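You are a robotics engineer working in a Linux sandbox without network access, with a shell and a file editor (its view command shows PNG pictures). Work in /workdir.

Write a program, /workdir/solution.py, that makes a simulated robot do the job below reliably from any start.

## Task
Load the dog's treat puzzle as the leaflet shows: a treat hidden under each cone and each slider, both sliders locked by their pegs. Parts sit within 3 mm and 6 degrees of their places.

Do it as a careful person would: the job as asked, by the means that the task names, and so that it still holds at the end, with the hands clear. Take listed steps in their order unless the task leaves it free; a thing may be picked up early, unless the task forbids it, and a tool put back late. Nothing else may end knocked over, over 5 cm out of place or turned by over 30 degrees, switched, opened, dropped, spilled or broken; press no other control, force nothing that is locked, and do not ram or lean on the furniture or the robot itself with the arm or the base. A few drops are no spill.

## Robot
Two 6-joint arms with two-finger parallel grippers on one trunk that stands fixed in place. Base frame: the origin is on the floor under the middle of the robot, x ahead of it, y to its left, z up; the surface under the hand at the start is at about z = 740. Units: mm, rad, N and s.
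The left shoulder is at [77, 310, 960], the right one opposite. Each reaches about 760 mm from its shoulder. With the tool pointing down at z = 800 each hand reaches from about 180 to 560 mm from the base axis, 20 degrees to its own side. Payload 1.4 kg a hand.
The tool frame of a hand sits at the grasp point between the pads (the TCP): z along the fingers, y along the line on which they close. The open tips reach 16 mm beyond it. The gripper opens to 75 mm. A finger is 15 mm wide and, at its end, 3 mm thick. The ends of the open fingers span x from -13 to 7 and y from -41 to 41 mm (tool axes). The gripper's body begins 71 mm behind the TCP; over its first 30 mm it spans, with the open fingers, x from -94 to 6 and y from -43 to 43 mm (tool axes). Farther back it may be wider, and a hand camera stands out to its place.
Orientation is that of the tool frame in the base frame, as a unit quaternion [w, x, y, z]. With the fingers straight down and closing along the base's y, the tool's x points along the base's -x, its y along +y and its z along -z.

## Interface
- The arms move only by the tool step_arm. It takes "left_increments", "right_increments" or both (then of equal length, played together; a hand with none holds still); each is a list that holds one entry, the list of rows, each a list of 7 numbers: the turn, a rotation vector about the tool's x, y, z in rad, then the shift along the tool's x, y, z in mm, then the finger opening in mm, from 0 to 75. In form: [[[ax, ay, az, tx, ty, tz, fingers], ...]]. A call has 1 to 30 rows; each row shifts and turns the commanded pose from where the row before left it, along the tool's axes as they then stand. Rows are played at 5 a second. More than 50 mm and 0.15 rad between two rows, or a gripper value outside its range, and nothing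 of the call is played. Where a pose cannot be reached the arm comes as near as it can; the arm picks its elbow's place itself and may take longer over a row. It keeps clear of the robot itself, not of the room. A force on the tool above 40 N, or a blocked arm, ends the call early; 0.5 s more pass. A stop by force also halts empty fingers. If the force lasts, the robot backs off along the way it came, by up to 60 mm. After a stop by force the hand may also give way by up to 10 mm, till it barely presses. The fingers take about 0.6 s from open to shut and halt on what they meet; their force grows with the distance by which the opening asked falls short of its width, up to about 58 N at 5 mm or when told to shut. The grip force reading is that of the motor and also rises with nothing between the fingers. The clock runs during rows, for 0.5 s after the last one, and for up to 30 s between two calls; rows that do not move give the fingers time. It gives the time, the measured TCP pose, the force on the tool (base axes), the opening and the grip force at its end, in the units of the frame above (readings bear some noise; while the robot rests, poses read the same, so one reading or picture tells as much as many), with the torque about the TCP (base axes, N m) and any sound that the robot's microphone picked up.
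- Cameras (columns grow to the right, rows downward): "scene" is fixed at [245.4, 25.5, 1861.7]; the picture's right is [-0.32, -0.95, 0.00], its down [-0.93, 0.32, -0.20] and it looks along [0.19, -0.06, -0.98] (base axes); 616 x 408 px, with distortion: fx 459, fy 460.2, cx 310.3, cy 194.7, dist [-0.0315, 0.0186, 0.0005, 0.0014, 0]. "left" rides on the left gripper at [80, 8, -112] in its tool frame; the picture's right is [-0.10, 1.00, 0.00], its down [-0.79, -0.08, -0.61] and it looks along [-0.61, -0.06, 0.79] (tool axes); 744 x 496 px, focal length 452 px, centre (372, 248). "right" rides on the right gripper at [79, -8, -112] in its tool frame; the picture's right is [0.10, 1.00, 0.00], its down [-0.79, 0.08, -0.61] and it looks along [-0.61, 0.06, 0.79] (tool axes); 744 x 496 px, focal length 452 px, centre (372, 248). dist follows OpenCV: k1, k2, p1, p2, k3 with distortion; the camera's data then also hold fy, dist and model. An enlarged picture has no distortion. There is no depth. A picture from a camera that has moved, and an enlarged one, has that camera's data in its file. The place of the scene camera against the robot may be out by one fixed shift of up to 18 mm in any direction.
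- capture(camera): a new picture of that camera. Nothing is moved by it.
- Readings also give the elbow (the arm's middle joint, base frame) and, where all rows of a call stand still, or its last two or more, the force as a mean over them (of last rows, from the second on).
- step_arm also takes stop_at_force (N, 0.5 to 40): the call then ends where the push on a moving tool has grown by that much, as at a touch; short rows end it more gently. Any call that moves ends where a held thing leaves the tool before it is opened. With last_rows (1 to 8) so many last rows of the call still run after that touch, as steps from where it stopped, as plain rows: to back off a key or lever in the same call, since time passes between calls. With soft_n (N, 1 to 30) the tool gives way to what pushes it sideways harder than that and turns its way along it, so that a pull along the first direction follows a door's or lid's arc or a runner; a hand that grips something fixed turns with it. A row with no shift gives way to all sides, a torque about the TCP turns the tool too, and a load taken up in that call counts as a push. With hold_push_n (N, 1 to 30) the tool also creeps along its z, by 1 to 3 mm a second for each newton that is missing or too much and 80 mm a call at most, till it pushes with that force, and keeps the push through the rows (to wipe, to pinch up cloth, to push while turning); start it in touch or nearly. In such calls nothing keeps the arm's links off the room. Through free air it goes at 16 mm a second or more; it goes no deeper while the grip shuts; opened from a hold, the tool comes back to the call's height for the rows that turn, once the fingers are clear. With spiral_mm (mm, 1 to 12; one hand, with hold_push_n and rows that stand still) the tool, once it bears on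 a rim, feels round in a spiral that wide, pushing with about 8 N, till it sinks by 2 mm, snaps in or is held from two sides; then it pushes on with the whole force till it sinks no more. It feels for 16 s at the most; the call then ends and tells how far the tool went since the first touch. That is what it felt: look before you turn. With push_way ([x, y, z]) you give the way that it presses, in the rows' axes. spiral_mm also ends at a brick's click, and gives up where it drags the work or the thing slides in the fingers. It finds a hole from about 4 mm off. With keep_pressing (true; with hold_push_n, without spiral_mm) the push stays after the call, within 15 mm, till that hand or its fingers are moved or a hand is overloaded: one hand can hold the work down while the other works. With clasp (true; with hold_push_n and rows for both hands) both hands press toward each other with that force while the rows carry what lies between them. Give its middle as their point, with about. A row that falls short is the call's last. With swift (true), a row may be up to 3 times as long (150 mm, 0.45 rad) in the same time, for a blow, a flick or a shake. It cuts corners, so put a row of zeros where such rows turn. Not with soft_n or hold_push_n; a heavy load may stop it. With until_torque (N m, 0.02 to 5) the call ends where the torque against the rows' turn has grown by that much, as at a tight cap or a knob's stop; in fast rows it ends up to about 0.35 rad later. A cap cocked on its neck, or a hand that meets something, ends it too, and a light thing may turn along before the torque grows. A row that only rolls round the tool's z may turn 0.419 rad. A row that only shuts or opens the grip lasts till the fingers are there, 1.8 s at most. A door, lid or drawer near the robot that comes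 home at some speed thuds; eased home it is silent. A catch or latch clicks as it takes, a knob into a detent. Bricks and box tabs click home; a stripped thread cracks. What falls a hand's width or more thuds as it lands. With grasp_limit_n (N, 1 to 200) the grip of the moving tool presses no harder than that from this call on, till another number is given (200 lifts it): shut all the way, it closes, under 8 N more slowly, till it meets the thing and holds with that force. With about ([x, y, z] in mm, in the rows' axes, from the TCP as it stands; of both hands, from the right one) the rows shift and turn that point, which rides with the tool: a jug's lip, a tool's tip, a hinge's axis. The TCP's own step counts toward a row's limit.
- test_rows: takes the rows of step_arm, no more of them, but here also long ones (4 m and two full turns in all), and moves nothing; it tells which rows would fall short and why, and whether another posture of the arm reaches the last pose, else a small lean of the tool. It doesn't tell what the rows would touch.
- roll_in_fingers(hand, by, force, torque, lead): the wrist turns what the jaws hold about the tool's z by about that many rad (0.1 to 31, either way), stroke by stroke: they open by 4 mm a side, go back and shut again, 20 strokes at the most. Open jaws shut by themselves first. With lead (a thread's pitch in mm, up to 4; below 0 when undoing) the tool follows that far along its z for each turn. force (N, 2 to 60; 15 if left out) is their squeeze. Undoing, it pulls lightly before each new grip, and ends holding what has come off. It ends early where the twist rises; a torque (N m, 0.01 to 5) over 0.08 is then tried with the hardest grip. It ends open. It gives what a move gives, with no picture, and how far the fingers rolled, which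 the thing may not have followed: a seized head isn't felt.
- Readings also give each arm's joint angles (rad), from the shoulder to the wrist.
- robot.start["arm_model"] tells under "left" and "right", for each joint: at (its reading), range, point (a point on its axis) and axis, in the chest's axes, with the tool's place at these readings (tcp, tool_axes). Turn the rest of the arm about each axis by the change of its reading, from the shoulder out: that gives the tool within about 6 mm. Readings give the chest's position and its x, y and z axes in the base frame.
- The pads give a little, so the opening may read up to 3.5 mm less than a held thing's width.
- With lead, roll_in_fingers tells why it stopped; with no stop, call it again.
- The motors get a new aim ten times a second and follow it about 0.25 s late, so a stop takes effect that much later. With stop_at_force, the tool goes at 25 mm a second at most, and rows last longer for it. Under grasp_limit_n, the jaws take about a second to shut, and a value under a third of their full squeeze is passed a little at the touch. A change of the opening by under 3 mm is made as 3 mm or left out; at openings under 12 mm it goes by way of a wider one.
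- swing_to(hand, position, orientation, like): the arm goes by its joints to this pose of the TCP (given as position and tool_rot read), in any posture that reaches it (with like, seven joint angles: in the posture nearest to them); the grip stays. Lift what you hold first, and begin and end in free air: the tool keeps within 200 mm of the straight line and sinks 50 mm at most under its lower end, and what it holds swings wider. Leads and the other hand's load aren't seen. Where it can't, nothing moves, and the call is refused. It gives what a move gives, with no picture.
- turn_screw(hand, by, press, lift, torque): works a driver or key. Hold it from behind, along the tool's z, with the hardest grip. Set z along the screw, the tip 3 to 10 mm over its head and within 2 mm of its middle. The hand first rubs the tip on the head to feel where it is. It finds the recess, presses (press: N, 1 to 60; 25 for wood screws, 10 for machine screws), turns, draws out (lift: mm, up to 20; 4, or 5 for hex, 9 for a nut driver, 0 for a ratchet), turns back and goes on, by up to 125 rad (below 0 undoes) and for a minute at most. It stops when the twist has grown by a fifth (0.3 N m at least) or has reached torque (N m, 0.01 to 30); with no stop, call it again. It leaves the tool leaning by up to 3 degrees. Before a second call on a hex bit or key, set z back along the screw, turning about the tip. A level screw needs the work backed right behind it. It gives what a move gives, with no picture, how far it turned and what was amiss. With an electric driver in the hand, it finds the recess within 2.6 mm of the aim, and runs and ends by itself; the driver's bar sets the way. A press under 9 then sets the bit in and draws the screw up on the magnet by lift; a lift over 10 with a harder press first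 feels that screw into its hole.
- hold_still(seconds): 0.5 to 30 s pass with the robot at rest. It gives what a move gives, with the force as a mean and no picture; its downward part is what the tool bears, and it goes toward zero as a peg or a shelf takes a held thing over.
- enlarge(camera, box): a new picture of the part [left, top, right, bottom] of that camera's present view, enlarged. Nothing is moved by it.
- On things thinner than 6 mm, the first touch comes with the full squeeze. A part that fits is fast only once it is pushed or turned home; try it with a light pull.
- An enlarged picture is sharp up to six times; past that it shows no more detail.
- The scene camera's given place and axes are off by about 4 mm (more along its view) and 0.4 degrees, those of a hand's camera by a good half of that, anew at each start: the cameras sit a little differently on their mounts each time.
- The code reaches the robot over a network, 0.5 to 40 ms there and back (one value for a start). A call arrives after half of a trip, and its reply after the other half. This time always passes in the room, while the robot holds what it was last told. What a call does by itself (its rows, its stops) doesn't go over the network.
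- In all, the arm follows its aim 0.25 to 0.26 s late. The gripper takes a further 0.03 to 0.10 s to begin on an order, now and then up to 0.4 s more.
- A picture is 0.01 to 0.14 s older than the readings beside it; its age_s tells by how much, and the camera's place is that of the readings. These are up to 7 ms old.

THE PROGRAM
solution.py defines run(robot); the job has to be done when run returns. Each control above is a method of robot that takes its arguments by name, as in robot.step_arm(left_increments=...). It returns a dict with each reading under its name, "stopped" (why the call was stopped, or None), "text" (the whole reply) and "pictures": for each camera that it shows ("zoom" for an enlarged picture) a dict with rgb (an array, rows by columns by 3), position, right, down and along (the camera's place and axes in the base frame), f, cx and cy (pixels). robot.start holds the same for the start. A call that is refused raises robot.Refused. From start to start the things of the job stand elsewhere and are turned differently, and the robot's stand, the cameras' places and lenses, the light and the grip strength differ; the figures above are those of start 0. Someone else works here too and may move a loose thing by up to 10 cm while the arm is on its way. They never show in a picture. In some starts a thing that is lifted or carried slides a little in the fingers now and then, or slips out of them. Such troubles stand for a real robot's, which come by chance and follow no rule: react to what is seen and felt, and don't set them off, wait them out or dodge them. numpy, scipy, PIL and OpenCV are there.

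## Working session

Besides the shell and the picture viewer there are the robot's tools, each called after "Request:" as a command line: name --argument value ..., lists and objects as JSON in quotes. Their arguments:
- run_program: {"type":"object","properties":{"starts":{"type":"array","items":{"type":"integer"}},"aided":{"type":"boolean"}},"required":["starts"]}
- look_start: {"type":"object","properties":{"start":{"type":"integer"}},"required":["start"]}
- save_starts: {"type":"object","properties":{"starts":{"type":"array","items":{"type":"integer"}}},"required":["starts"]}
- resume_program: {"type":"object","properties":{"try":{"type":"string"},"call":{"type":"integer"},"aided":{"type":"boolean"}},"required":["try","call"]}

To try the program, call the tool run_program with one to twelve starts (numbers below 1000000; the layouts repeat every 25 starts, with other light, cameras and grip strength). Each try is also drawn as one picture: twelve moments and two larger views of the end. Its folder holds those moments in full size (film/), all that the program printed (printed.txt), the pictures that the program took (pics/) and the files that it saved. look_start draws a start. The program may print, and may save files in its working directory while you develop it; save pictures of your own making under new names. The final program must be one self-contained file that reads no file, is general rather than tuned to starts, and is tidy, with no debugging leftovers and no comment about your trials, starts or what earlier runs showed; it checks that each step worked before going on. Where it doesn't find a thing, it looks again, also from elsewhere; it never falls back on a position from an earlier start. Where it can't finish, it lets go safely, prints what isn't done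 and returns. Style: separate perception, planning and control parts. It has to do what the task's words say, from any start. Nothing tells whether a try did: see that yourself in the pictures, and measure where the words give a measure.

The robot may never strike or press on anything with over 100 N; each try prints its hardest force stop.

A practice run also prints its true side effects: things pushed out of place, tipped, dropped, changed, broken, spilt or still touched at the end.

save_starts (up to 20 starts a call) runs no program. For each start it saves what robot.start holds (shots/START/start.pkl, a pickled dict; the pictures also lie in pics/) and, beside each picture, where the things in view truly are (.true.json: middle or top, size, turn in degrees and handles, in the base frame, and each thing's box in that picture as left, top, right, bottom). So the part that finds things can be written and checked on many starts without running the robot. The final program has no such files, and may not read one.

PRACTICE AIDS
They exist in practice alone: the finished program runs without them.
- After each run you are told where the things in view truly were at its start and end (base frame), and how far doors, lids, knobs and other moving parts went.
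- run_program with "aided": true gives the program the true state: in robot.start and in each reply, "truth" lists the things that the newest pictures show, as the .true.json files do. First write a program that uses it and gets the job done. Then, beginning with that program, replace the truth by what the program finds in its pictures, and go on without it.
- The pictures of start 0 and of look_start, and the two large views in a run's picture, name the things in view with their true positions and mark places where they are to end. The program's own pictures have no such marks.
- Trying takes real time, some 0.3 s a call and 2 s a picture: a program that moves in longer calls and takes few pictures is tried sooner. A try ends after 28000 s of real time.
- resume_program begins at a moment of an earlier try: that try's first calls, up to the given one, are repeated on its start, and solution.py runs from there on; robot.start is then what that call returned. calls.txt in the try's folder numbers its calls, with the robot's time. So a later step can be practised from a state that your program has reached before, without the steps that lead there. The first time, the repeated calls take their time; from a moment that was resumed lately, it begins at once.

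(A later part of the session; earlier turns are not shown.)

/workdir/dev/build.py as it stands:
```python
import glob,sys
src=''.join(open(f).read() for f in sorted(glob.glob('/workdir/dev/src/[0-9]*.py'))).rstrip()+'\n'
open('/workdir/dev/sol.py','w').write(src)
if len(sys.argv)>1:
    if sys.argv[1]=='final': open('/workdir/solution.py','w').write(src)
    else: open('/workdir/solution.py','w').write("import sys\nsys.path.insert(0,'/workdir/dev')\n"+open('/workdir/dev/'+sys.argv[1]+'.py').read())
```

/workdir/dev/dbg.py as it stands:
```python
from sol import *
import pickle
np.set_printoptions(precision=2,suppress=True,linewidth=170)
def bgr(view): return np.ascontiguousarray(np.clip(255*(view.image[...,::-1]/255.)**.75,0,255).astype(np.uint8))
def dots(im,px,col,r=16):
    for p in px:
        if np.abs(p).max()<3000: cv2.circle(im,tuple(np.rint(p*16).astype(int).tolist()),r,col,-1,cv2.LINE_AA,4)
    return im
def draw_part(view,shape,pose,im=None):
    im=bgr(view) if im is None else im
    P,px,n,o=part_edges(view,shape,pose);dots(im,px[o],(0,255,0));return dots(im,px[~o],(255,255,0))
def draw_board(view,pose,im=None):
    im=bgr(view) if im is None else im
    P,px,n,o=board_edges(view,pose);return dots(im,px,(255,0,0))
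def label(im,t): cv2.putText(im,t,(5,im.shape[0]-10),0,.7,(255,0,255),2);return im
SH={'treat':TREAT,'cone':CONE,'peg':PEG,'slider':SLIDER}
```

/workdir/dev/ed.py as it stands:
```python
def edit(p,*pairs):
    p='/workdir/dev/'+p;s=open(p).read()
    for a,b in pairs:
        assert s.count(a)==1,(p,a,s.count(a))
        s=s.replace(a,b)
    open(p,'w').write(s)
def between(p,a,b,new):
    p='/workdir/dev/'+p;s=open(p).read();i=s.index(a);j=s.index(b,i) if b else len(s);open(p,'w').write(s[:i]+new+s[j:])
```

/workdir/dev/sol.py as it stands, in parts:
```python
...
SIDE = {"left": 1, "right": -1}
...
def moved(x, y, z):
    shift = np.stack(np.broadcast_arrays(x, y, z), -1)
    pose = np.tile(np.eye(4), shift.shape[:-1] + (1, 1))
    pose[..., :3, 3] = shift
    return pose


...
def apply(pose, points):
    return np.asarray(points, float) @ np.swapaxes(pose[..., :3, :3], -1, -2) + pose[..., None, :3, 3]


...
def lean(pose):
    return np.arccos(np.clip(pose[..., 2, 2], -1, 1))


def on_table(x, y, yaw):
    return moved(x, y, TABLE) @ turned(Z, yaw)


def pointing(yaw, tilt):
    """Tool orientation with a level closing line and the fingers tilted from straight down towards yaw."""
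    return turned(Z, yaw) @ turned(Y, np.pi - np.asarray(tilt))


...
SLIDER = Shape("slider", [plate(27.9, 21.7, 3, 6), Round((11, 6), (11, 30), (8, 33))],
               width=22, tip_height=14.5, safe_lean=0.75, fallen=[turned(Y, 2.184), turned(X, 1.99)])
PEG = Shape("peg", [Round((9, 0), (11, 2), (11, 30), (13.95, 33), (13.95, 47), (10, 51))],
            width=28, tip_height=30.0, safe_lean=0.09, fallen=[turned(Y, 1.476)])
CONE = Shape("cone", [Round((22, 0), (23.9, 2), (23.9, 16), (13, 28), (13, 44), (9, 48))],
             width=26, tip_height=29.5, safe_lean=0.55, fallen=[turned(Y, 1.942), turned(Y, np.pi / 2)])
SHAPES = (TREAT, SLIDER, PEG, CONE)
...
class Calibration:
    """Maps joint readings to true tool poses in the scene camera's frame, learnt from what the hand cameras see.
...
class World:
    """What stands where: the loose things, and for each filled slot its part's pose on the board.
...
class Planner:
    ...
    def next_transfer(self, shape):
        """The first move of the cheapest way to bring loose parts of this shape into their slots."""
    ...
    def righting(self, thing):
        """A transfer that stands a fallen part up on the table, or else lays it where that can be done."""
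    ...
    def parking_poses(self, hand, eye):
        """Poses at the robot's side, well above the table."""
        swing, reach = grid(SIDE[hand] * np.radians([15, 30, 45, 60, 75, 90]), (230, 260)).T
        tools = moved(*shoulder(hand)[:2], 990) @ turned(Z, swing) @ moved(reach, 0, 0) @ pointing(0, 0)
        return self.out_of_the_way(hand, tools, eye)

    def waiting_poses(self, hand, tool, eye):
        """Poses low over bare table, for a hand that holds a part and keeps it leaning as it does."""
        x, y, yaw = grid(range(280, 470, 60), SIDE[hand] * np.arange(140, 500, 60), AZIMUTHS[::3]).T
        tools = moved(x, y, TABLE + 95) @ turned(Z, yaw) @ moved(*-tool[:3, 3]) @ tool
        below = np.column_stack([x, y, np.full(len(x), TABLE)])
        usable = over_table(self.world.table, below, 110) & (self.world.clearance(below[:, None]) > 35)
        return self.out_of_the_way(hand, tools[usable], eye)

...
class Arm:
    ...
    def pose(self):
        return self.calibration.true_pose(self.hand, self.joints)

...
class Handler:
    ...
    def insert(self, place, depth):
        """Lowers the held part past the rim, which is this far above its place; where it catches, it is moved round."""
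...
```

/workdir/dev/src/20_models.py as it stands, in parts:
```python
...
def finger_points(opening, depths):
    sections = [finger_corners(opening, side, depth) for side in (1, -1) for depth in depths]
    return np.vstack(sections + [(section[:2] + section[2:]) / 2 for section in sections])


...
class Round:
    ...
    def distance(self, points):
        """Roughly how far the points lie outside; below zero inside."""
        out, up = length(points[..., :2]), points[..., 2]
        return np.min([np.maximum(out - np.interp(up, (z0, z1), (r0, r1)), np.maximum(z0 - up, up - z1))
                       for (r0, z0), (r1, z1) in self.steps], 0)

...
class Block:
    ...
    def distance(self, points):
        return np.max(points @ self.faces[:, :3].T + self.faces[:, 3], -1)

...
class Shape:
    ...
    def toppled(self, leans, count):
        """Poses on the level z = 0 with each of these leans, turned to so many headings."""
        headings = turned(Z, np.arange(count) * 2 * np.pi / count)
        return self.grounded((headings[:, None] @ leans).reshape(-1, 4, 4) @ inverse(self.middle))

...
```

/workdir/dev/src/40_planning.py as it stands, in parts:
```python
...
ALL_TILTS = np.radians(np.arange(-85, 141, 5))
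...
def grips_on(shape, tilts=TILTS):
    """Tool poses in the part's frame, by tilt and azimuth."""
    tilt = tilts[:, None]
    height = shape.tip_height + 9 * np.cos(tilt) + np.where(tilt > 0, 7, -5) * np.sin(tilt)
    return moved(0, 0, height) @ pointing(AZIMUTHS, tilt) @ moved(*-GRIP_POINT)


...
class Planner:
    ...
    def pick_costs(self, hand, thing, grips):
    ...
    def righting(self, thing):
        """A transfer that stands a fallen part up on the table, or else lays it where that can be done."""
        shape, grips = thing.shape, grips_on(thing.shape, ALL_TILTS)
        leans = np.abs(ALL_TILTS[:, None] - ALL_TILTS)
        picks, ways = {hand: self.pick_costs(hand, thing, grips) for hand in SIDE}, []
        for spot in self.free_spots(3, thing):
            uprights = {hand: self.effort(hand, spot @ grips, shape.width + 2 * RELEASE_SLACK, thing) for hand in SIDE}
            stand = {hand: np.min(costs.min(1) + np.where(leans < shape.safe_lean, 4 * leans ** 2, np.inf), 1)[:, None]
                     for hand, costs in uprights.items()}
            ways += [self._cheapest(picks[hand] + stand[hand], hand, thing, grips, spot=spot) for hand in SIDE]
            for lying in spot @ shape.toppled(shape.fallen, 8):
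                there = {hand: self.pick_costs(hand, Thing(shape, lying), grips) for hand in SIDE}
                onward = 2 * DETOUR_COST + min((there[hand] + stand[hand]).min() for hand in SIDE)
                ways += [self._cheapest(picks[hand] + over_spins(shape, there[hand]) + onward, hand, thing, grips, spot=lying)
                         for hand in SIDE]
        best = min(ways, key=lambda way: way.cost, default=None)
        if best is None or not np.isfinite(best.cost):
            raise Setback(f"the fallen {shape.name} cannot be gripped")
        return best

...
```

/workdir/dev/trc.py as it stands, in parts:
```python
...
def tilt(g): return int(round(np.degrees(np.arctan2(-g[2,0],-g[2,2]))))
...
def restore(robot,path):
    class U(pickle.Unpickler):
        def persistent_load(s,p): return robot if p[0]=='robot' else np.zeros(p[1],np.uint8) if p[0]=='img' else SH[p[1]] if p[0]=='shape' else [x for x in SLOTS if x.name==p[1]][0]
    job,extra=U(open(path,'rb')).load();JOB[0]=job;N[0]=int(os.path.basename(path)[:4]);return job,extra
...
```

```bash
cd /workdir/dev; cat > /tmp/p1.py <<'EOF'
import sys,os; sys.path.insert(0,'/workdir/dev');os.chdir('/tmp')
from trc import *
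import glob,time
def state(s,k,mid):
    f=sorted(glob.glob(f'/workdir/runs/030_start{s}/state/*_step.pkl'))[k]
    job,_=restore(None,f);w=job.world;w2=World(on_table(0,mid,0));w.table,w.spots,w.hidden=w2.table,w2.spots,w2.hidden
    job.planner.calibration=Calibration();job.planner.mishaps=[];return job
if __name__=='__main__':
  for s,mid in ((10,-48),(4,-144),(8,-8)):
    job=state(s,3,mid);p,w=job.planner,job.world
    for sh in SHAPES:
        t0=time.time()
        try: t=p.next_transfer(sh);print(s,sh.name,t.hand,t.thing.pose[:2,3],tilt(t.grip),t.slot and t.slot.name,round(t.cost,2),round(time.time()-t0,1))
        except Setback as e: print(s,sh.name,e)
    for h in SIDE:
        print(' park',h,p.parking_poses(h,job.scene.pose[:3,3])[:3,:2,3].round().tolist(),len(p.parking_poses(h,job.scene.pose[:3,3])),'wait',p.waiting_poses(h,pointing(0,.5),job.scene.pose[:3,3])[:3,:2,3].tolist())
    for sh in (PEG,CONE,SLIDER):
        old=[t for t in w.loose if t.shape is sh][0];keep=old.pose;o=[]
        for ly in sh.toppled(sh.fallen[:1],8):
            old.pose=moved(*keep[:3,3])@ly;t0=time.time()
            try: t=p.righting(old);o.append(f"{t.hand[0]}{tilt(t.grip)}/{tilt(old.pose@t.grip)}{'L' if lean(t.spot)>.1 else ''}:{t.cost:.1f}")
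            except Setback as e: o.append('-')
        print(' ',sh.name,keep[:2,3].round(),' '.join(o),round(time.time()-t0,1));old.pose=keep
EOF
timeout 570 python3 /tmp/p1.py
```

```text
10 treat left [483.35 230.45] 30 treat under cone 1 0.99 0.7
10 slider right [ 730.8 -321.8] 50 slider 2 2.52 0.4
10 peg right [ 505.9  -312.03] 40 peg behind slider 2 0.8 0.4
10 cone right [457.9   84.92] 25 cone 3 0.09 0.5
 park left [[259.0, 415.0], [223.0, 463.0], [175.0, 499.0]] 12 wait [[460.0, 380.0], [400.0, 380.0], [460.0, 380.0]]
 park right [[175.0, -499.0], [244.0, -484.0], [223.0, -463.0]] 7 wait [[280.0, -440.0], [340.0, -440.0], [280.0, -140.0]]
  peg [ 506. -312.] r100/15L:3.1 r100/15L:3.1 r65/-20:1.2 r-40/45:0.6 r-45/40:0.7 r-35/50:0.6 r60/-25:0.7 r100/15L:3.1 1.2
  cone [ 633. -295.] r140/29L:3.5 r140/28L:3.7 - r-75/36:2.0 r-70/41:1.8 r-60/51:1.3 - r140/28L:3.7 2.0
  slider [ 731. -322.] - - - - r-75/50:2.9 - - - 1.8
4 treat right [363.99  58.76] 10 treat under cone 2 0.72 0.9
4 slider right [ 689.71 -433.39] 45 slider 1 1.33 0.4
4 peg right [ 558.18 -381.18] 20 peg behind slider 1 0.03 0.4
4 cone right [491.05  17.36] 25 cone 2 0.04 0.5
 park left [[259.0, 415.0], [223.0, 463.0], [175.0, 499.0]] 12 wait [[400.0, 320.0], [460.0, 320.0], [340.0, 320.0]]
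 park right [[60.0, -530.0], [127.0, -551.0], [60.0, -560.0]] 12 wait [[460.0, -440.0], [280.0, -440.0], [280.0, -440.0]]
  peg [563. 111.] l105/20L:3.7 l115/30L:4.5 l-50/35:1.4 l-35/50:0.6 l-35/50:0.6 l-45/40:0.8 l115/30L:4.7 l105/20L:3.8 1.2
  cone [612. 181.] l140/29L:4.7 l135/23L:4.9 l100/-12L:4.8 l-60/51:1.3 l-60/51:1.3 l-75/36:2.7 - l135/23L:4.8 2.1
  slider [665.  57.] - - - l-75/50:2.6 l-75/50:2.7 - - - 1.9
8 treat right [ 416.88 -209.89] 20 treat under cone 2 0.78 0.7
8 slider right [ 606.49 -246.5 ] 30 slider 2 0.1 0.5
8 peg right [ 522.54 -288.71] 25 peg behind slider 2 0.07 0.5
8 cone right [ 447.23 -352.04] 15 cone 3 0.0 0.6
 park left [[259.0, 415.0], [223.0, 463.0], [175.0, 499.0]] 12 wait [[400.0, 440.0], [460.0, 440.0], [340.0, 440.0]]
 park right [[223.0, -463.0], [285.0, -430.0], [259.0, -415.0]] 5 wait [[280.0, -440.0], [340.0, -440.0], [280.0, -440.0]]
  peg [ 523. -289.] r95/10L:3.1 r95/10L:3.1 r65/-20:1.2 r-50/35:0.7 r-50/35:0.8 r-50/35:0.9 r60/-25:0.9 r95/10L:3.1 1.3
  cone [ 447. -352.] r120/9L:3.5 r105/-6L:3.4 r85/-26:1.6 r-70/41:1.8 r-75/36:2.3 r-65/46:1.4 r80/-31:1.6 r105/-6L:3.4 2.0
  slider [ 606. -246.] r140/13L:7.2 r140/14L:6.3 r125/-2L:6.7 r-85/40:4.3 r-75/50:2.9 r-75/50:2.6 r115/-11L:6.4 r140/14L:5.9 1.8
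```

```bash
cd /workdir/dev; python3 - <<'EOF'
from ed import *
edit('src/40_planning.py',
('''        picks, ways = {hand: self.pick_costs(hand, thing, grips) for hand in SIDE}, []
''','''        fingers = apply(grips, finger_points(shape.width + 1, range(0, 72, 4)))
        grips = np.where(shape.distance(fingers).min(-1)[..., None, None] > 0, grips, np.nan)
        picks, ways = {hand: self.pick_costs(hand, thing, grips) for hand in SIDE}, []
'''))
EOF
python3 build.py; python3 - <<'EOF'
from dbg import *
for sh in SHAPES:
    g=grips_on(sh,ALL_TILTS);d=sh.distance(apply(g,finger_points(sh.width+1,range(0,72,4)))).min(-1)
    ok=np.degrees(ALL_TILTS[(d>0).any(1)]);print(sh.name,ok.min(),ok.max(),len(ok))
EOF
python3 build.py e2
```

```text
treat -85.0 140.0 46
slider -65.0 100.0 34
peg -85.0 140.0 46
cone -59.99999999999999 95.0 32
```

Request:
run_program --starts '[4,7,8,9,10,11,26,30,27,28,31,25]' --aided true

```text
start 4: the program ran to its end; ended at 999 s after 739 calls; force stops 0; side effects: none; picture: runs/031_start4/film.png
truly, at the start (base frame, mm): puzzle board middle [500.0, -183.0, 756.0], turned 175.0 degrees; round dog treat middle [332.0, -33.0, 746.0], turned 88.0 degrees; round dog treat middle [368.0, 47.0, 746.0], turned 174.0 degrees; round dog treat middle [402.0, 227.0, 746.0], turned 110.0 degrees; round dog treat middle [492.0, -354.0, 746.0], turned -71.0 degrees; round dog treat middle [369.0, -443.0, 746.0], turned 9.0 degrees; puzzle cone middle [495.0, 6.0, 764.0], turned -89.0 degrees; puzzle cone middle [615.0, 169.0, 764.0], turned -97.0 degrees; puzzle cone middle [552.0, -574.0, 764.0], turned -116.0 degrees; puzzle slider middle [668.0, 46.0, 756.0], turned 144.0 degrees; locking peg middle [565.0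, 100.0, 765.0], turned 9.0 degrees; puzzle slider middle [692.0, -447.0, 756.0], turned -180.0 degrees; locking peg middle [559.0, -391.0, 765.0], turned -18.0 degrees
truly, at the end (base frame, mm): puzzle board middle [498.0, -184.0, 756.0], turned 174.0 degrees; puzzle cone middle [503.0, -134.0, 786.0], turned 176.0 degrees; puzzle cone middle [408.0, -125.0, 786.0], turned -153.0 degrees; puzzle cone middle [597.0, -144.0, 786.0], turned -72.0 degrees; puzzle slider middle [446.0, -229.0, 778.0], turned -6.0 degrees; locking peg middle [404.0, -226.0, 773.0], turned -35.0 degrees; puzzle slider middle [541.0, -238.0, 778.0], turned 173.0 degrees; locking peg middle [582.0, -243.0, 773.0], turned 67.0 degrees
Looking again: the treat is not where it should be.
Looking again: the treat has shifted in the fingers.
Looking again: the treat has shifted in the fingers.
Looking again: the treat has shifted in the fingers.
The puzzle is loaded.

start 7: the program ran to its end; ended at 1018 s after 713 calls; force stops 0; side effects: none; picture: runs/031_start7/film.png
truly, at the start (base frame, mm): puzzle board middle [482.0, -205.0, 756.0], turned 169.0 degrees; round dog treat middle [419.0, 22.0, 746.0], turned -39.0 degrees; round dog treat middle [349.0, 51.0, 746.0], turned -110.0 degrees; round dog treat middle [437.0, 208.0, 746.0], turned -31.0 degrees; round dog treat middle [387.0, -422.0, 746.0], turned -109.0 degrees; round dog treat middle [525.0, -476.0, 746.0], turned -103.0 degrees; puzzle cone middle [492.0, -28.0, 764.0], turned -65.0 degrees; puzzle cone middle [583.0, 126.0, 764.0], turned 171.0 degrees; puzzle cone middle [671.0, -555.0, 764.0], turned 73.0 degrees; puzzle slider middle [620.0, -20.0, 756.0], turned 7.0 degrees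; locking peg middle [654.0, 124.0, 765.0], turned -2.0 degrees; puzzle slider middle [611.0, -463.0, 756.0], turned -136.0 degrees; locking peg middle [557.0, -375.0, 765.0], turned -89.0 degrees
truly, at the end (base frame, mm): puzzle board middle [482.0, -205.0, 756.0], turned 169.0 degrees; round dog treat middle [490.0, -156.0, 754.0], turned -151.0 degrees; puzzle cone middle [584.0, -175.0, 786.0], turned -46.0 degrees; puzzle cone middle [397.0, -137.0, 786.0], turned 140.0 degrees; puzzle cone middle [491.0, -156.0, 786.0], turned 102.0 degrees; puzzle slider middle [521.0, -264.0, 778.0], turned -11.0 degrees; locking peg middle [383.0, -237.0, 773.0], turned -22.0 degrees; puzzle slider middle [425.0, -245.0, 778.0], turned 171.0 degrees; locking peg middle [561.0, -272.0, 773.0], turned -50.0 degrees; flower block middle [365.0, 765.0, 749.0], turned -90.0 degrees
Looking again: the treat has shifted in the fingers.
The puzzle is loaded.

start 8: the program ran to its end; ended at 63 s after 35 calls; force stops 0; side effects: none; picture: runs/031_start8/film.png
truly, at the start (base frame, mm): puzzle board middle [535.0, -9.0, 756.0], turned -94.0 degrees; round dog treat middle [308.0, 106.0, 746.0], turned 133.0 degrees; round dog treat middle [292.0, 202.0, 746.0], turned 90.0 degrees; round dog treat middle [364.0, 341.0, 746.0], turned -22.0 degrees; round dog treat middle [422.0, -211.0, 746.0], turned 154.0 degrees; round dog treat middle [338.0, -261.0, 746.0], turned -49.0 degrees; puzzle cone middle [377.0, 228.0, 764.0], turned 18.0 degrees; puzzle cone middle [550.0, 293.0, 764.0], turned -60.0 degrees; puzzle cone middle [453.0, -353.0, 764.0], turned -99.0 degrees; puzzle slider middle [697.0, 221.0, 756.0], turned 107.0 degrees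; locking peg middle [651.0, 307.0, 765.0], turned -162.0 degrees; puzzle slider middle [612.0, -245.0, 756.0], turned 50.0 degrees; locking peg middle [526.0, -289.0, 765.0], turned -132.0 degrees
truly, at the end (base frame, mm): puzzle board middle [535.0, -9.0, 756.0], turned -94.0 degrees; round dog treat middle [308.0, 106.0, 746.0], turned 133.0 degrees; round dog treat middle [292.0, 202.0, 746.0], turned 90.0 degrees; round dog treat middle [364.0, 341.0, 746.0], turned -22.0 degrees; round dog treat middle [422.0, -211.0, 746.0], turned 154.0 degrees; round dog treat middle [338.0, -261.0, 746.0], turned -49.0 degrees; puzzle cone middle [377.0, 228.0, 764.0], turned 18.0 degrees; puzzle cone middle [550.0, 293.0, 764.0], turned -60.0 degrees; puzzle cone middle [453.0, -353.0, 764.0], turned -99.0 degrees; puzzle slider middle [697.0, 221.0, 756.0], turned 107.0 degrees; locking peg middle [651.0, 307.0, 765.0], turned -162.0 degrees; puzzle slider middle [612.0, -245.0, 756.0], turned 50.0 degrees; locking peg middle [526.0, -289.0, 765.0], turned -132.0 degrees; puzzle leaflet middle [780.0, -89.0, 873.0], turned -86.0 degrees
Looking again: there is no clear way for the right hand.
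Looking again: there is no clear way for the right hand.
Looking again: there is no clear way for the right hand.
Looking again: there is no clear way for the right hand.
Looking again: there is no clear way for the right hand.
Looking again: there is no clear way for the right hand.
Looking again: there is no clear way for the right hand.
Looking again: there is no clear way for the right hand.
Looking again: there is no clear way for the right hand.
Looking again: there is no clear way for the right hand.
Looking again: there is no clear way for the right hand.
Looking again: there is no clear way for the right hand.
Not done: the treat under slider 1 is not in its place; the slider 1 is not in its place; the peg behind slider 1 is not in its place; the treat under slider 2 is not in its place; the slider 2 is not in its place; the peg behind slider 2 is not in its place; the treat under cone 1 is not in its place; the cone 1 is not in its place; the treat under cone 2 is not in its place; the cone 2 is not in its place; the treat under cone 3 is not in its place; the cone 3 is not in its place.

start 9: the program ran to its end; ended at 944 s after 692 calls; force stops 0; side effects: none; picture: runs/031_start9/film.png
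truly, at the start (base frame, mm): puzzle board middle [496.0, -104.0, 756.0], turned 6.0 degrees; round dog treat middle [491.0, 74.0, 746.0], turned 129.0 degrees; round dog treat middle [443.0, 142.0, 746.0], turned -142.0 degrees; round dog treat middle [290.0, 175.0, 746.0], turned -98.0 degrees; round dog treat middle [365.0, -258.0, 746.0], turned -113.0 degrees; round dog treat middle [430.0, -305.0, 746.0], turned 157.0 degrees; puzzle cone middle [530.0, 177.0, 764.0], turned -71.0 degrees; puzzle cone middle [507.0, 279.0, 764.0], turned -155.0 degrees; puzzle cone middle [574.0, -428.0, 764.0], turned 15.0 degrees; puzzle slider middle [614.0, 75.0, 756.0], turned -149.0 degrees; locking peg middle [604.0, 253.0, 765.0], turned -2.0 degrees; puzzle slider middle [557.0, -313.0, 756.0], turned 86.0 degrees; locking peg middle [495.0, -257.0, 765.0], turned 31.0 degrees
truly, at the end (base frame, mm): puzzle board middle [496.0, -104.0, 756.0], turned 6.0 degrees; puzzle cone middle [407.0, -163.0, 786.0], turned -45.0 degrees; puzzle cone middle [502.0, -153.0, 786.0], turned -129.0 degrees; puzzle cone middle [595.0, -144.0, 786.0], turned 35.0 degrees; puzzle slider middle [443.0, -59.0, 778.0], turned -173.0 degrees; locking peg middle [401.0, -63.0, 773.0], turned 5.0 degrees; puzzle slider middle [539.0, -49.0, 778.0], turned -175.0 degrees; locking peg middle [580.0, -45.0, 773.0], turned 57.0 degrees
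Looking again: the treat is not where it should be.
Looking again: the treat has shifted in the fingers.
The puzzle is loaded.

start 10: the program ran to its end; ended at 57 s after 34 calls; force stops 0; side effects: none; picture: runs/031_start10/film.png
truly, at the start (base frame, mm): puzzle board middle [619.0, -71.0, 756.0], turned -91.0 degrees; round dog treat middle [432.0, 181.0, 746.0], turned -31.0 degrees; round dog treat middle [596.0, 315.0, 746.0], turned -59.0 degrees; round dog treat middle [488.0, 220.0, 746.0], turned 74.0 degrees; round dog treat middle [364.0, -207.0, 746.0], turned -64.0 degrees; round dog treat middle [336.0, -288.0, 746.0], turned -171.0 degrees; puzzle cone middle [461.0, 76.0, 764.0], turned 52.0 degrees; puzzle cone middle [552.0, 220.0, 764.0], turned -75.0 degrees; puzzle cone middle [633.0, -306.0, 764.0], turned -9.0 degrees; puzzle slider middle [565.0, 141.0, 756.0], turned 0.0 degrees; locking peg middle [739.0, 220.0, 765.0], turned 104.0 degrees; puzzle slider middle [730.0, -334.0, 756.0], turned -94.0 degrees; locking peg middle [506.0, -321.0, 765.0], turned -73.0 degrees
truly, at the end (base frame, mm): puzzle board middle [619.0, -71.0, 756.0], turned -91.0 degrees; round dog treat middle [432.0, 181.0, 746.0], turned -31.0 degrees; round dog treat middle [596.0, 315.0, 746.0], turned -59.0 degrees; round dog treat middle [488.0, 220.0, 746.0], turned 74.0 degrees; round dog treat middle [364.0, -207.0, 746.0], turned -64.0 degrees; round dog treat middle [336.0, -288.0, 746.0], turned -171.0 degrees; puzzle cone middle [461.0, 76.0, 764.0], turned 52.0 degrees; puzzle cone middle [552.0, 220.0, 764.0], turned -75.0 degrees; puzzle cone middle [633.0, -306.0, 764.0], turned -9.0 degrees; puzzle slider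 middle [565.0, 141.0, 756.0], turned 0.0 degrees; locking peg middle [739.0, 220.0, 765.0], turned 104.0 degrees; puzzle slider middle [730.0, -334.0, 756.0], turned -94.0 degrees; locking peg middle [506.0, -321.0, 765.0], turned -73.0 degrees; puzzle leaflet middle [868.0, -55.0, 873.0], turned -91.0 degrees
Looking again: there is no clear way for the right hand.
Looking again: there is no clear way for the right hand.
Looking again: there is no clear way for the right hand.
Looking again: there is no clear way for the right hand.
Looking again: there is no clear way for the right hand.
Looking again: there is no clear way for the right hand.
Looking again: there is no clear way for the right hand.
Looking again: there is no clear way for the right hand.
Looking again: there is no clear way for the right hand.
Looking again: there is no clear way for the right hand.
Looking again: there is no clear way for the right hand.
Looking again: there is no clear way for the right hand.
Not done: the treat under slider 1 is not in its place; the slider 1 is not in its place; the peg behind slider 1 is not in its place; the treat under slider 2 is not in its place; the slider 2 is not in its place; the peg behind slider 2 is not in its place; the treat under cone 1 is not in its place; the cone 1 is not in its place; the treat under cone 2 is not in its place; the cone 2 is not in its place; the treat under cone 3 is not in its place; the cone 3 is not in its place.

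start 11: the program ran to its end; ended at 75 s after 43 calls; force stops 0; side effects: none; picture: runs/031_start11/film.png
truly, at the start (base frame, mm): puzzle board middle [468.0, -167.0, 756.0], turned 180.0 degrees; round dog treat middle [347.0, 42.0, 746.0], turned 41.0 degrees; round dog treat middle [392.0, 127.0, 746.0], turned -79.0 degrees; round dog treat middle [325.0, 139.0, 746.0], turned 168.0 degrees; round dog treat middle [246.0, -204.0, 746.0], turned -145.0 degrees; round dog treat middle [372.0, -310.0, 746.0], turned -96.0 degrees; puzzle cone middle [476.0, 43.0, 764.0], turned -63.0 degrees; puzzle cone middle [499.0, 198.0, 764.0], turned 157.0 degrees; puzzle cone middle [440.0, -594.0, 764.0], turned -146.0 degrees; puzzle slider middle [560.0, 62.0, 756.0], turned 31.0 degrees; locking peg middle [650.0, 116.0, 765.0], turned -116.0 degrees; puzzle slider middle [640.0, -323.0, 756.0], turned -157.0 degrees; locking peg middle [538.0, -314.0, 765.0], turned -69.0 degrees
truly, at the end (base frame, mm): puzzle board middle [468.0, -167.0, 756.0], turned 180.0 degrees; round dog treat middle [347.0, 42.0, 746.0], turned 41.0 degrees; round dog treat middle [392.0, 127.0, 746.0], turned -79.0 degrees; round dog treat middle [325.0, 139.0, 746.0], turned 168.0 degrees; round dog treat middle [246.0, -204.0, 746.0], turned -145.0 degrees; round dog treat middle [372.0, -310.0, 746.0], turned -96.0 degrees; puzzle cone middle [476.0, 43.0, 764.0], turned -63.0 degrees; puzzle cone middle [499.0, 198.0, 764.0], turned 157.0 degrees; puzzle cone middle [440.0, -594.0, 764.0], turned -146.0 degrees; puzzle slider middle [560.0, 62.0, 756.0], turned 31.0 degrees; locking peg middle [650.0, 116.0, 765.0], turned -116.0 degrees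; puzzle slider middle [640.0, -323.0, 756.0], turned -157.0 degrees; locking peg middle [538.0, -314.0, 765.0], turned -69.0 degrees; puzzle leaflet middle [820.0, -145.0, 873.0], turned -88.0 degrees; flower block middle [365.0, 815.0, 749.0], turned -90.0 degrees
Looking again: there is no clear way for the right hand.
Looking again: there is no clear way for the right hand.
Looking again: there is no clear way for the right hand.
Looking again: there is no clear way for the right hand.
Looking again: there is no clear way for the right hand.
Looking again: there is no clear way for the right hand.
Looking again: there is no clear way for the right hand.
Looking again: there is no clear way for the right hand.
Looking again: there is no clear way for the right hand.
Looking again: there is no clear way for the right hand.
Looking again: there is no clear way for the right hand.
Looking again: there is no clear way for the right hand.
Not done: the treat under slider 1 is not in its place; the slider 1 is not in its place; the peg behind slider 1 is not in its place; the treat under slider 2 is not in its place; the slider 2 is not in its place; the peg behind slider 2 is not in its place; the treat under cone 1 is not in its place; the cone 1 is not in its place; the treat under cone 2 is not in its place; the cone 2 is not in its place; the treat under cone 3 is not in its place; the cone 3 is not in its place.

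start 26: the program ran to its end; ended at 1400 s after 1016 calls; force stops 0; side effects: none; picture: runs/031_start26/film.png
truly, at the start (base frame, mm): puzzle board middle [450.0, -116.0, 756.0], turned -17.0 degrees; round dog treat middle [422.0, 118.0, 746.0], turned -89.0 degrees; round dog treat middle [307.0, 76.0, 746.0], turned -29.0 degrees; round dog treat middle [365.0, 141.0, 746.0], turned 57.0 degrees; round dog treat middle [472.0, -309.0, 746.0], turned 81.0 degrees; round dog treat middle [383.0, -357.0, 746.0], turned -41.0 degrees; puzzle cone middle [506.0, 87.0, 764.0], turned -71.0 degrees; puzzle cone middle [499.0, 301.0, 764.0], turned 8.0 degrees; puzzle cone middle [593.0, -464.0, 764.0], turned -143.0 degrees; puzzle slider middle [588.0, 137.0, 756.0], turned -147.0 degrees; locking peg middle [560.0, 218.0, 765.0], turned -100.0 degrees; puzzle slider middle [707.0, -344.0, 756.0], turned -98.0 degrees; locking peg middle [670.0, -271.0, 765.0], turned -29.0 degrees
truly, at the end (base frame, mm): puzzle board middle [450.0, -116.0, 756.0], turned -17.0 degrees; round dog treat middle [434.0, -165.0, 754.0], turned 65.0 degrees; round dog treat middle [528.0, -191.0, 754.0], turned 71.0 degrees; puzzle cone middle [534.0, 18.0, 759.0], turned 111.0 degrees; puzzle cone middle [346.0, -137.0, 786.0], turned -48.0 degrees; puzzle cone middle [436.0, -165.0, 786.0], turned -90.0 degrees; puzzle slider middle [419.0, -54.0, 778.0], turned 164.0 degrees; locking peg middle [379.0, -43.0, 773.0], turned -106.0 degrees; puzzle slider middle [510.0, -82.0, 778.0], turned -17.0 degrees; locking peg middle [551.0, -94.0, 773.0], turned 54.0 degrees
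Looking again: the slider has shifted in the fingers.
Looking again: the right arm's move ended early (stopped in row 5 (right hand): the held thing left the tool; the commanded pose is now the measured one).
Looking again: the fallen cone cannot be gripped.
Looking again: the fallen cone cannot be gripped.
Looking again: the fallen cone cannot be gripped.
Looking again: the fallen cone cannot be gripped.
Looking again: the cone is not where it should be.
Looking again: the fallen cone cannot be gripped.
Looking again: the fallen cone cannot be gripped.
Looking again: the fallen cone cannot be gripped.
Looking again: the fallen cone cannot be gripped.
Looking again: the fallen cone cannot be gripped.
Looking again: the fallen cone cannot be gripped.
Not done: the cone 3 is not in its place.

start 30: the program ran to its end; ended at 1310 s after 852 calls; force stops 0; side effects: none; picture: runs/031_start30/film.png
truly, at the start (base frame, mm): puzzle board middle [419.0, -113.0, 756.0], turned -176.0 degrees; round dog treat middle [347.0, 39.0, 746.0], turned 175.0 degrees; round dog treat middle [431.0, 172.0, 746.0], turned -67.0 degrees; round dog treat middle [477.0, 260.0, 746.0], turned 112.0 degrees; round dog treat middle [352.0, -269.0, 746.0], turned -36.0 degrees; round dog treat middle [470.0, -485.0, 746.0], turned 19.0 degrees; puzzle cone middle [499.0, 123.0, 764.0], turned 133.0 degrees; puzzle cone middle [597.0, 276.0, 764.0], turned -53.0 degrees; puzzle cone middle [634.0, -461.0, 764.0], turned 125.0 degrees; puzzle slider middle [607.0, 109.0, 756.0], turned 84.0 degrees; locking peg middle [706.0, 203.0, 765.0], turned -96.0 degrees; puzzle slider middle [434.0, -274.0, 756.0], turned -16.0 degrees; locking peg middle [594.0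, -303.0, 765.0], turned -28.0 degrees
truly, at the end (base frame, mm): puzzle board middle [419.0, -113.0, 756.0], turned -176.0 degrees; round dog treat middle [512.0, -56.0, 754.0], turned 72.0 degrees; puzzle cone middle [322.0, -70.0, 786.0], turned 107.0 degrees; puzzle cone middle [416.0, -63.0, 786.0], turned -62.0 degrees; puzzle cone middle [512.0, -57.0, 786.0], turned 178.0 degrees; puzzle slider middle [375.0, -165.0, 778.0], turned 4.0 degrees; locking peg middle [332.0, -169.0, 773.0], turned -8.0 degrees; puzzle slider middle [470.0, -160.0, 778.0], turned 4.0 degrees; locking peg middle [513.0, -157.0, 773.0], turned -66.0 degrees
Looking again: the treat is not where it should be.
Looking again: the treat has shifted in the fingers.
Looking again: the left arm's move ended early (left hand out of reach, approached as far as the arm can).
Looking again: the left arm's move ended early (stopped in row 12 (left hand): the held thing left the tool; the commanded pose is now the measured one).
Looking again: the peg is not where it should be.
Looking again: the peg is not where it should be.
Looking again: the peg is not where it should be.
Looking again: the peg is not where it should be.
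Looking again: the peg is not where it should be.
Looking again: the cone has shifted in the fingers.
The puzzle is loaded.

start 27: the program ran to its end; ended at 575 s after 458 calls; force stops 0; side effects: none; picture: runs/031_start27/film.png
truly, at the start (base frame, mm): puzzle board middle [425.0, -155.0, 756.0], turned -1.0 degrees; round dog treat middle [342.0, -10.0, 746.0], turned -68.0 degrees; round dog treat middle [384.0, 99.0, 746.0], turned 17.0 degrees; round dog treat middle [465.0, 214.0, 746.0], turned -79.0 degrees; round dog treat middle [286.0, -310.0, 746.0], turned -41.0 degrees; round dog treat middle [496.0, -354.0, 746.0], turned -54.0 degrees; puzzle cone middle [485.0, 19.0, 764.0], turned 107.0 degrees; puzzle cone middle [641.0, 115.0, 764.0], turned 65.0 degrees; puzzle cone middle [460.0, -495.0, 764.0], turned 33.0 degrees; puzzle slider middle [718.0, 44.0, 756.0], turned 4.0 degrees; locking peg middle [727.0, 179.0, 765.0], turned -6.0 degrees; puzzle slider middle [646.0, -369.0, 756.0], turned -48.0 degrees; locking peg middle [552.0, -317.0, 765.0], turned -88.0 degrees
truly, at the end (base frame, mm): puzzle board middle [425.0, -155.0, 756.0], turned -1.0 degrees; round dog treat middle [423.0, -206.0, 754.0], turned -69.0 degrees; round dog treat middle [521.0, -207.0, 754.0], turned 16.0 degrees; round dog treat middle [377.0, -102.0, 754.0], turned -169.0 degrees; round dog treat middle [328.0, -202.0, 754.0], turned -40.0 degrees; round dog treat middle [476.0, -106.0, 754.0], turned -15.0 degrees; puzzle cone middle [485.0, 19.0, 764.0], turned 107.0 degrees; puzzle cone middle [641.0, 115.0, 764.0], turned 65.0 degrees; puzzle cone middle [460.0, -495.0, 764.0], turned 33.0 degrees; puzzle slider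 middle [718.0, 44.0, 756.0], turned 4.0 degrees; locking peg middle [727.0, 179.0, 765.0], turned -6.0 degrees; puzzle slider middle [474.0, -105.0, 778.0], turned -1.0 degrees; locking peg middle [552.0, -317.0, 765.0], turned -88.0 degrees; flower block middle [365.0, 815.0, 749.0], turned -90.0 degrees
Looking again: no slider is within reach.
Looking again: no slider is within reach.
Looking again: no slider is within reach.
Looking again: no slider is within reach.
Looking again: no slider is within reach.
Looking again: no slider is within reach.
Looking again: no slider is within reach.
Looking again: no slider is within reach.
Looking again: no slider is within reach.
Looking again: no slider is within reach.
Looking again: no slider is within reach.
Looking again: no slider is within reach.
Not done: the slider 1 is not in its place; the peg behind slider 1 is not in its place; the peg behind slider 2 is not in its place; the cone 1 is not in its place; the cone 2 is not in its place; the cone 3 is not in its place.

start 28: the program ran to its end; ended at 1700 s after 1211 calls; force stops 0; side effects: none; picture: runs/031_start28/film.png
truly, at the start (base frame, mm): puzzle board middle [483.0, -124.0, 756.0], turned -4.0 degrees; round dog treat middle [369.0, 65.0, 746.0], turned 120.0 degrees; round dog treat middle [374.0, 185.0, 746.0], turned -31.0 degrees; round dog treat middle [491.0, 253.0, 746.0], turned 26.0 degrees; round dog treat middle [471.0, -451.0, 746.0], turned 40.0 degrees; puzzle cone middle [536.0, 105.0, 764.0], turned -41.0 degrees; puzzle cone middle [591.0, 253.0, 764.0], turned -149.0 degrees; puzzle cone middle [448.0, -331.0, 764.0], turned -84.0 degrees; puzzle slider middle [639.0, 85.0, 756.0], turned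 3.0 degrees; locking peg middle [555.0, 326.0, 765.0], turned 126.0 degrees; puzzle slider middle [678.0, -317.0, 756.0], turned 148.0 degrees; locking peg middle [698.0, -222.0, 765.0], turned -170.0 degrees
truly, at the end (base frame, mm): puzzle board middle [483.0, -125.0, 756.0], turned -4.0 degrees; puzzle cone middle [574.0, -180.0, 786.0], turned -134.0 degrees; puzzle cone middle [385.0, -169.0, 786.0], turned -152.0 degrees; puzzle cone middle [480.0, -173.0, 786.0], turned -58.0 degrees; puzzle slider middle [439.0, -72.0, 778.0], turned -4.0 degrees; locking peg middle [397.0, -69.0, 773.0], turned 153.0 degrees; puzzle slider middle [534.0, -78.0, 778.0], turned 174.0 degrees; locking peg middle [576.0, -80.0, 773.0], turned -94.0 degrees
Looking again: the treat is not where it should be.
Looking again: the right arm's move ended early (stopped in row 4 (right hand): the held thing left the tool; the commanded pose is now the measured one).
Looking again: the treat has shifted in the fingers.
Looking again: the treat is not where it should be.
Looking again: the peg has shifted in the fingers.
Looking again: the peg has shifted in the fingers.
The puzzle is loaded.

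start 31: the program ran to its end; ended at 1055 s after 731 calls; force stops 0; side effects: none; picture: runs/031_start31/film.png
truly, at the start (base frame, mm): puzzle board middle [434.0, -164.0, 756.0], turned 155.0 degrees; round dog treat middle [311.0, 63.0, 746.0], turned -94.0 degrees; round dog treat middle [200.0, 61.0, 746.0], turned 158.0 degrees; round dog treat middle [363.0, 208.0, 746.0], turned -177.0 degrees; round dog treat middle [426.0, -365.0, 746.0], turned -74.0 degrees; round dog treat middle [484.0, -492.0, 746.0], turned 159.0 degrees; puzzle cone middle [466.0, 64.0, 764.0], turned 102.0 degrees; puzzle cone middle [459.0, 175.0, 764.0], turned 106.0 degrees; puzzle cone middle [600.0, -481.0, 764.0], turned 129.0 degrees; puzzle slider middle [612.0, 57.0, 756.0], turned -55.0 degrees; locking peg middle [609.0, 220.0, 765.0], turned 76.0 degrees; puzzle slider middle [604.0, -381.0, 756.0], turned 73.0 degrees; locking peg middle [502.0, -371.0, 765.0], turned -171.0 degrees
truly, at the end (base frame, mm): puzzle board middle [434.0, -164.0, 756.0], turned 155.0 degrees; round dog treat middle [541.0, -159.0, 754.0], turned -115.0 degrees; round dog treat middle [453.0, -117.0, 754.0], turned -128.0 degrees; puzzle cone middle [454.0, -118.0, 786.0], turned 17.0 degrees; puzzle cone middle [368.0, -78.0, 786.0], turned 52.0 degrees; puzzle cone middle [540.0, -158.0, 786.0], turned 104.0 degrees; puzzle slider middle [369.0, -189.0, 778.0], turned 156.0 degrees; locking peg middle [331.0, -171.0, 773.0], turned 61.0 degrees; puzzle slider middle [456.0, -229.0, 778.0], turned 156.0 degrees; locking peg middle [495.0, -246.0, 773.0], turned 137.0 degrees
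Looking again: the slider has shifted in the fingers.
The puzzle is loaded.

start 25: the program ran to its end; ended at 558 s after 419 calls; force stops 0; side effects: none; picture: runs/031_start25/film.png
truly, at the start (base frame, mm): puzzle board middle [509.0, -101.0, 756.0], turned -173.0 degrees; round dog treat middle [400.0, 80.0, 746.0], turned 7.0 degrees; round dog treat middle [316.0, 102.0, 746.0], turned 156.0 degrees; round dog treat middle [504.0, 226.0, 746.0], turned 102.0 degrees; round dog treat middle [436.0, -370.0, 746.0], turned 73.0 degrees; round dog treat middle [370.0, -400.0, 746.0], turned 121.0 degrees; puzzle cone middle [495.0, 86.0, 764.0], turned 66.0 degrees; puzzle cone middle [522.0, 163.0, 764.0], turned -75.0 degrees; puzzle cone middle [530.0, -473.0, 764.0], turned 51.0 degrees; puzzle slider middle [630.0, 67.0, 756.0], turned -99.0 degrees; locking peg middle [594.0, 189.0, 765.0], turned -15.0 degrees; puzzle slider middle [694.0, -287.0, 756.0], turned -8.0 degrees; locking peg middle [569.0, -272.0, 765.0], turned -97.0 degrees
truly, at the end (base frame, mm): puzzle board middle [509.0, -101.0, 756.0], turned -173.0 degrees; round dog treat middle [596.0, -40.0, 754.0], turned 38.0 degrees; round dog treat middle [562.0, -147.0, 754.0], turned -168.0 degrees; round dog treat middle [407.0, -62.0, 754.0], turned 138.0 degrees; round dog treat middle [503.0, -51.0, 754.0], turned 54.0 degrees; round dog treat middle [468.0, -156.0, 754.0], turned -151.0 degrees; puzzle cone middle [495.0, 86.0, 764.0], turned 66.0 degrees; puzzle cone middle [522.0, 163.0, 764.0], turned -75.0 degrees; puzzle cone middle [530.0, -473.0, 764.0], turned 51.0 degrees; puzzle slider middle [630.0, 67.0, 756.0], turned -99.0 degrees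; locking peg middle [594.0, 189.0, 765.0], turned -15.0 degrees; puzzle slider middle [694.0, -287.0, 756.0], turned -8.0 degrees; locking peg middle [569.0, -272.0, 765.0], turned -97.0 degrees
Looking again: the treat has shifted in the fingers.
Looking again: there is no clear way for the right hand.
Looking again: there is no clear way for the right hand.
Looking again: there is no clear way for the right hand.
Looking again: there is no clear way for the right hand.
Looking again: there is no clear way for the right hand.
Looking again: there is no clear way for the right hand.
Looking again: there is no clear way for the right hand.
Looking again: there is no clear way for the right hand.
Looking again: there is no clear way for the right hand.
Looking again: there is no clear way for the right hand.
Looking again: there is no clear way for the right hand.
Looking again: there is no clear way for the right hand.
Not done: the slider 1 is not in its place; the peg behind slider 1 is not in its place; the slider 2 is not in its place; the peg behind slider 2 is not in its place; the cone 1 is not in its place; the cone 2 is not in its place; the cone 3 is not in its place.
```

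```bash
cd /workdir/runs; for s in 8 11 25; do grep -v "seated\|TRUTH" 031_start$s/log.txt | grep -B5 -m1 "no clear" | cut -c1-220; echo; done; sed -n '/def route/,/def onward/p' /workdir/dev/src/40_planning.py
```

```text
[30]  fit board 490/506 [ 1.27 -0.48  0.08  4.21  3.64 -5.22]
[31]   step r n=16 t=50  F=[ 0.4 -1.3 -0.5] w=74.9 g=0.0 lag [1.5  0.56 0.47] q [40. 43. 67. 51. 10. 23.]
[32]  fit board 466/481 [ 0.14 -0.37 -0.17 -2.54  0.23  1.21]
[34]   step r n=26 t=63  F=[ 4.2  1.9 -0.2] w=74.9 g=0.1 lag [-2.68 -1.59 -4.48] q [27. 68. 28. 66. 11. 25.]
[35]  fit board 313/325 [ 0.15 -1.19  0.57 -0.72 -0.83 -0.04]
[35] SETBACK there is no clear way for the right hand

[39]  fit board 453/471 [ 0.05 -0.9  -0.18  0.76 -0.22  0.91]
[40]   step r n=16 t=71  F=[ 1.4  1.4 -0.1] w=75.0 g=0.1 lag [0.5  0.52 0.51] q [ 24.  12. 109.  50.   4.  24.]
[41]  fit board 514/541 [ 0.72 -0.55  0.42 -1.82  0.5   2.22]
[42]   step r n=14 t=75  F=[-1.3 -0.3  0.3] w=75.0 g=0.1 lag [1.46 0.24 1.17] q [12. 40. 76. 55.  5. 25.]
[43]  fit board 305/327 [-0.17 -1.34 -0.26  0.02 -0.06 -0.52]
[43] SETBACK there is no clear way for the right hand

[309]   step r n=8 t=447  F=[ 0.4  0.5 -1.4] w=32.4 g=0.0 lag [ 0.01  0.5  -3.28] q [25. 59. 52. 35. -2. -2.]
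[311]   step r n=10 t=456  F=[-0.5 -1.6  0.3] w=32.4 g=0.1 lag [ 0.15  0.54 -0.77] q [-88.   0. 103.  78.  -1.   1.]
[319] SURVEY board [ 507.71 -103.57] -173.0 [('s', 693, -289), ('s', 630, 65), ('p', 569, -273), ('p', 594, 189), ('c', 530, -475), ('c', 495, 84), ('c', 523, 162)] placed t[-0.9 -1. ] t[ 1.1 -1.3] t[-0.5 -0.4] t[1.  1.7
[319] TRANSFER ('right', 'slider', array([ 692.57, -288.81,  740.  ]), 'tilt', 45, 'slider 1', np.float64(1.39))
[319] PICK
[319] SETBACK there is no clear way for the right hand

    def route(self, hand, start, goal, points):
        """Joint readings from one tool pose up, across and down to another, clear of everything; or None."""
        to_joints = partial(self.calibration.read_joints, hand)
        ends = np.minimum(self.calibration.room(hand, to_joints(np.array([start, goal]))).min(0), EASY_ROOM)
        best = -np.inf, None
        for lift, swing in itertools.product((0, 20, 40, 65, 95, 130), (False, True)):
            height = min(start[2, 3], goal[2, 3]) + lift
            tops = [raised(pose, max(height - pose[2, 3], 0)) for pose in (start, goal)]
            across = np.linspace(*to_joints(np.array(tops)), 30) if swing else to_joints(straight(*tops, 30))
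            room = self.calibration.room(hand, across)
            poses = self.calibration.true_pose(hand, across)
            reach = length(poses[:, :2, 3] - shoulder(hand)[:2])
            if (np.all(room > np.minimum(EASY_ROOM / 2, ends) - 0.1 * np.maximum(ends, 0.1))
                    and reach.min() > min(reach[0], reach[-1], 260) - 15):
                gap = self.world.clearance(apply(poses, points)).min()
                if gap > best[0] + 2:
                    best = gap, np.vstack([to_joints(straight(start, tops[0])), across, to_joints(straight(tops[1], goal))])
                if gap > 18:
                    break
        return best[1] if best[0] > 4 else None

    def onward(self, hand, held):
```

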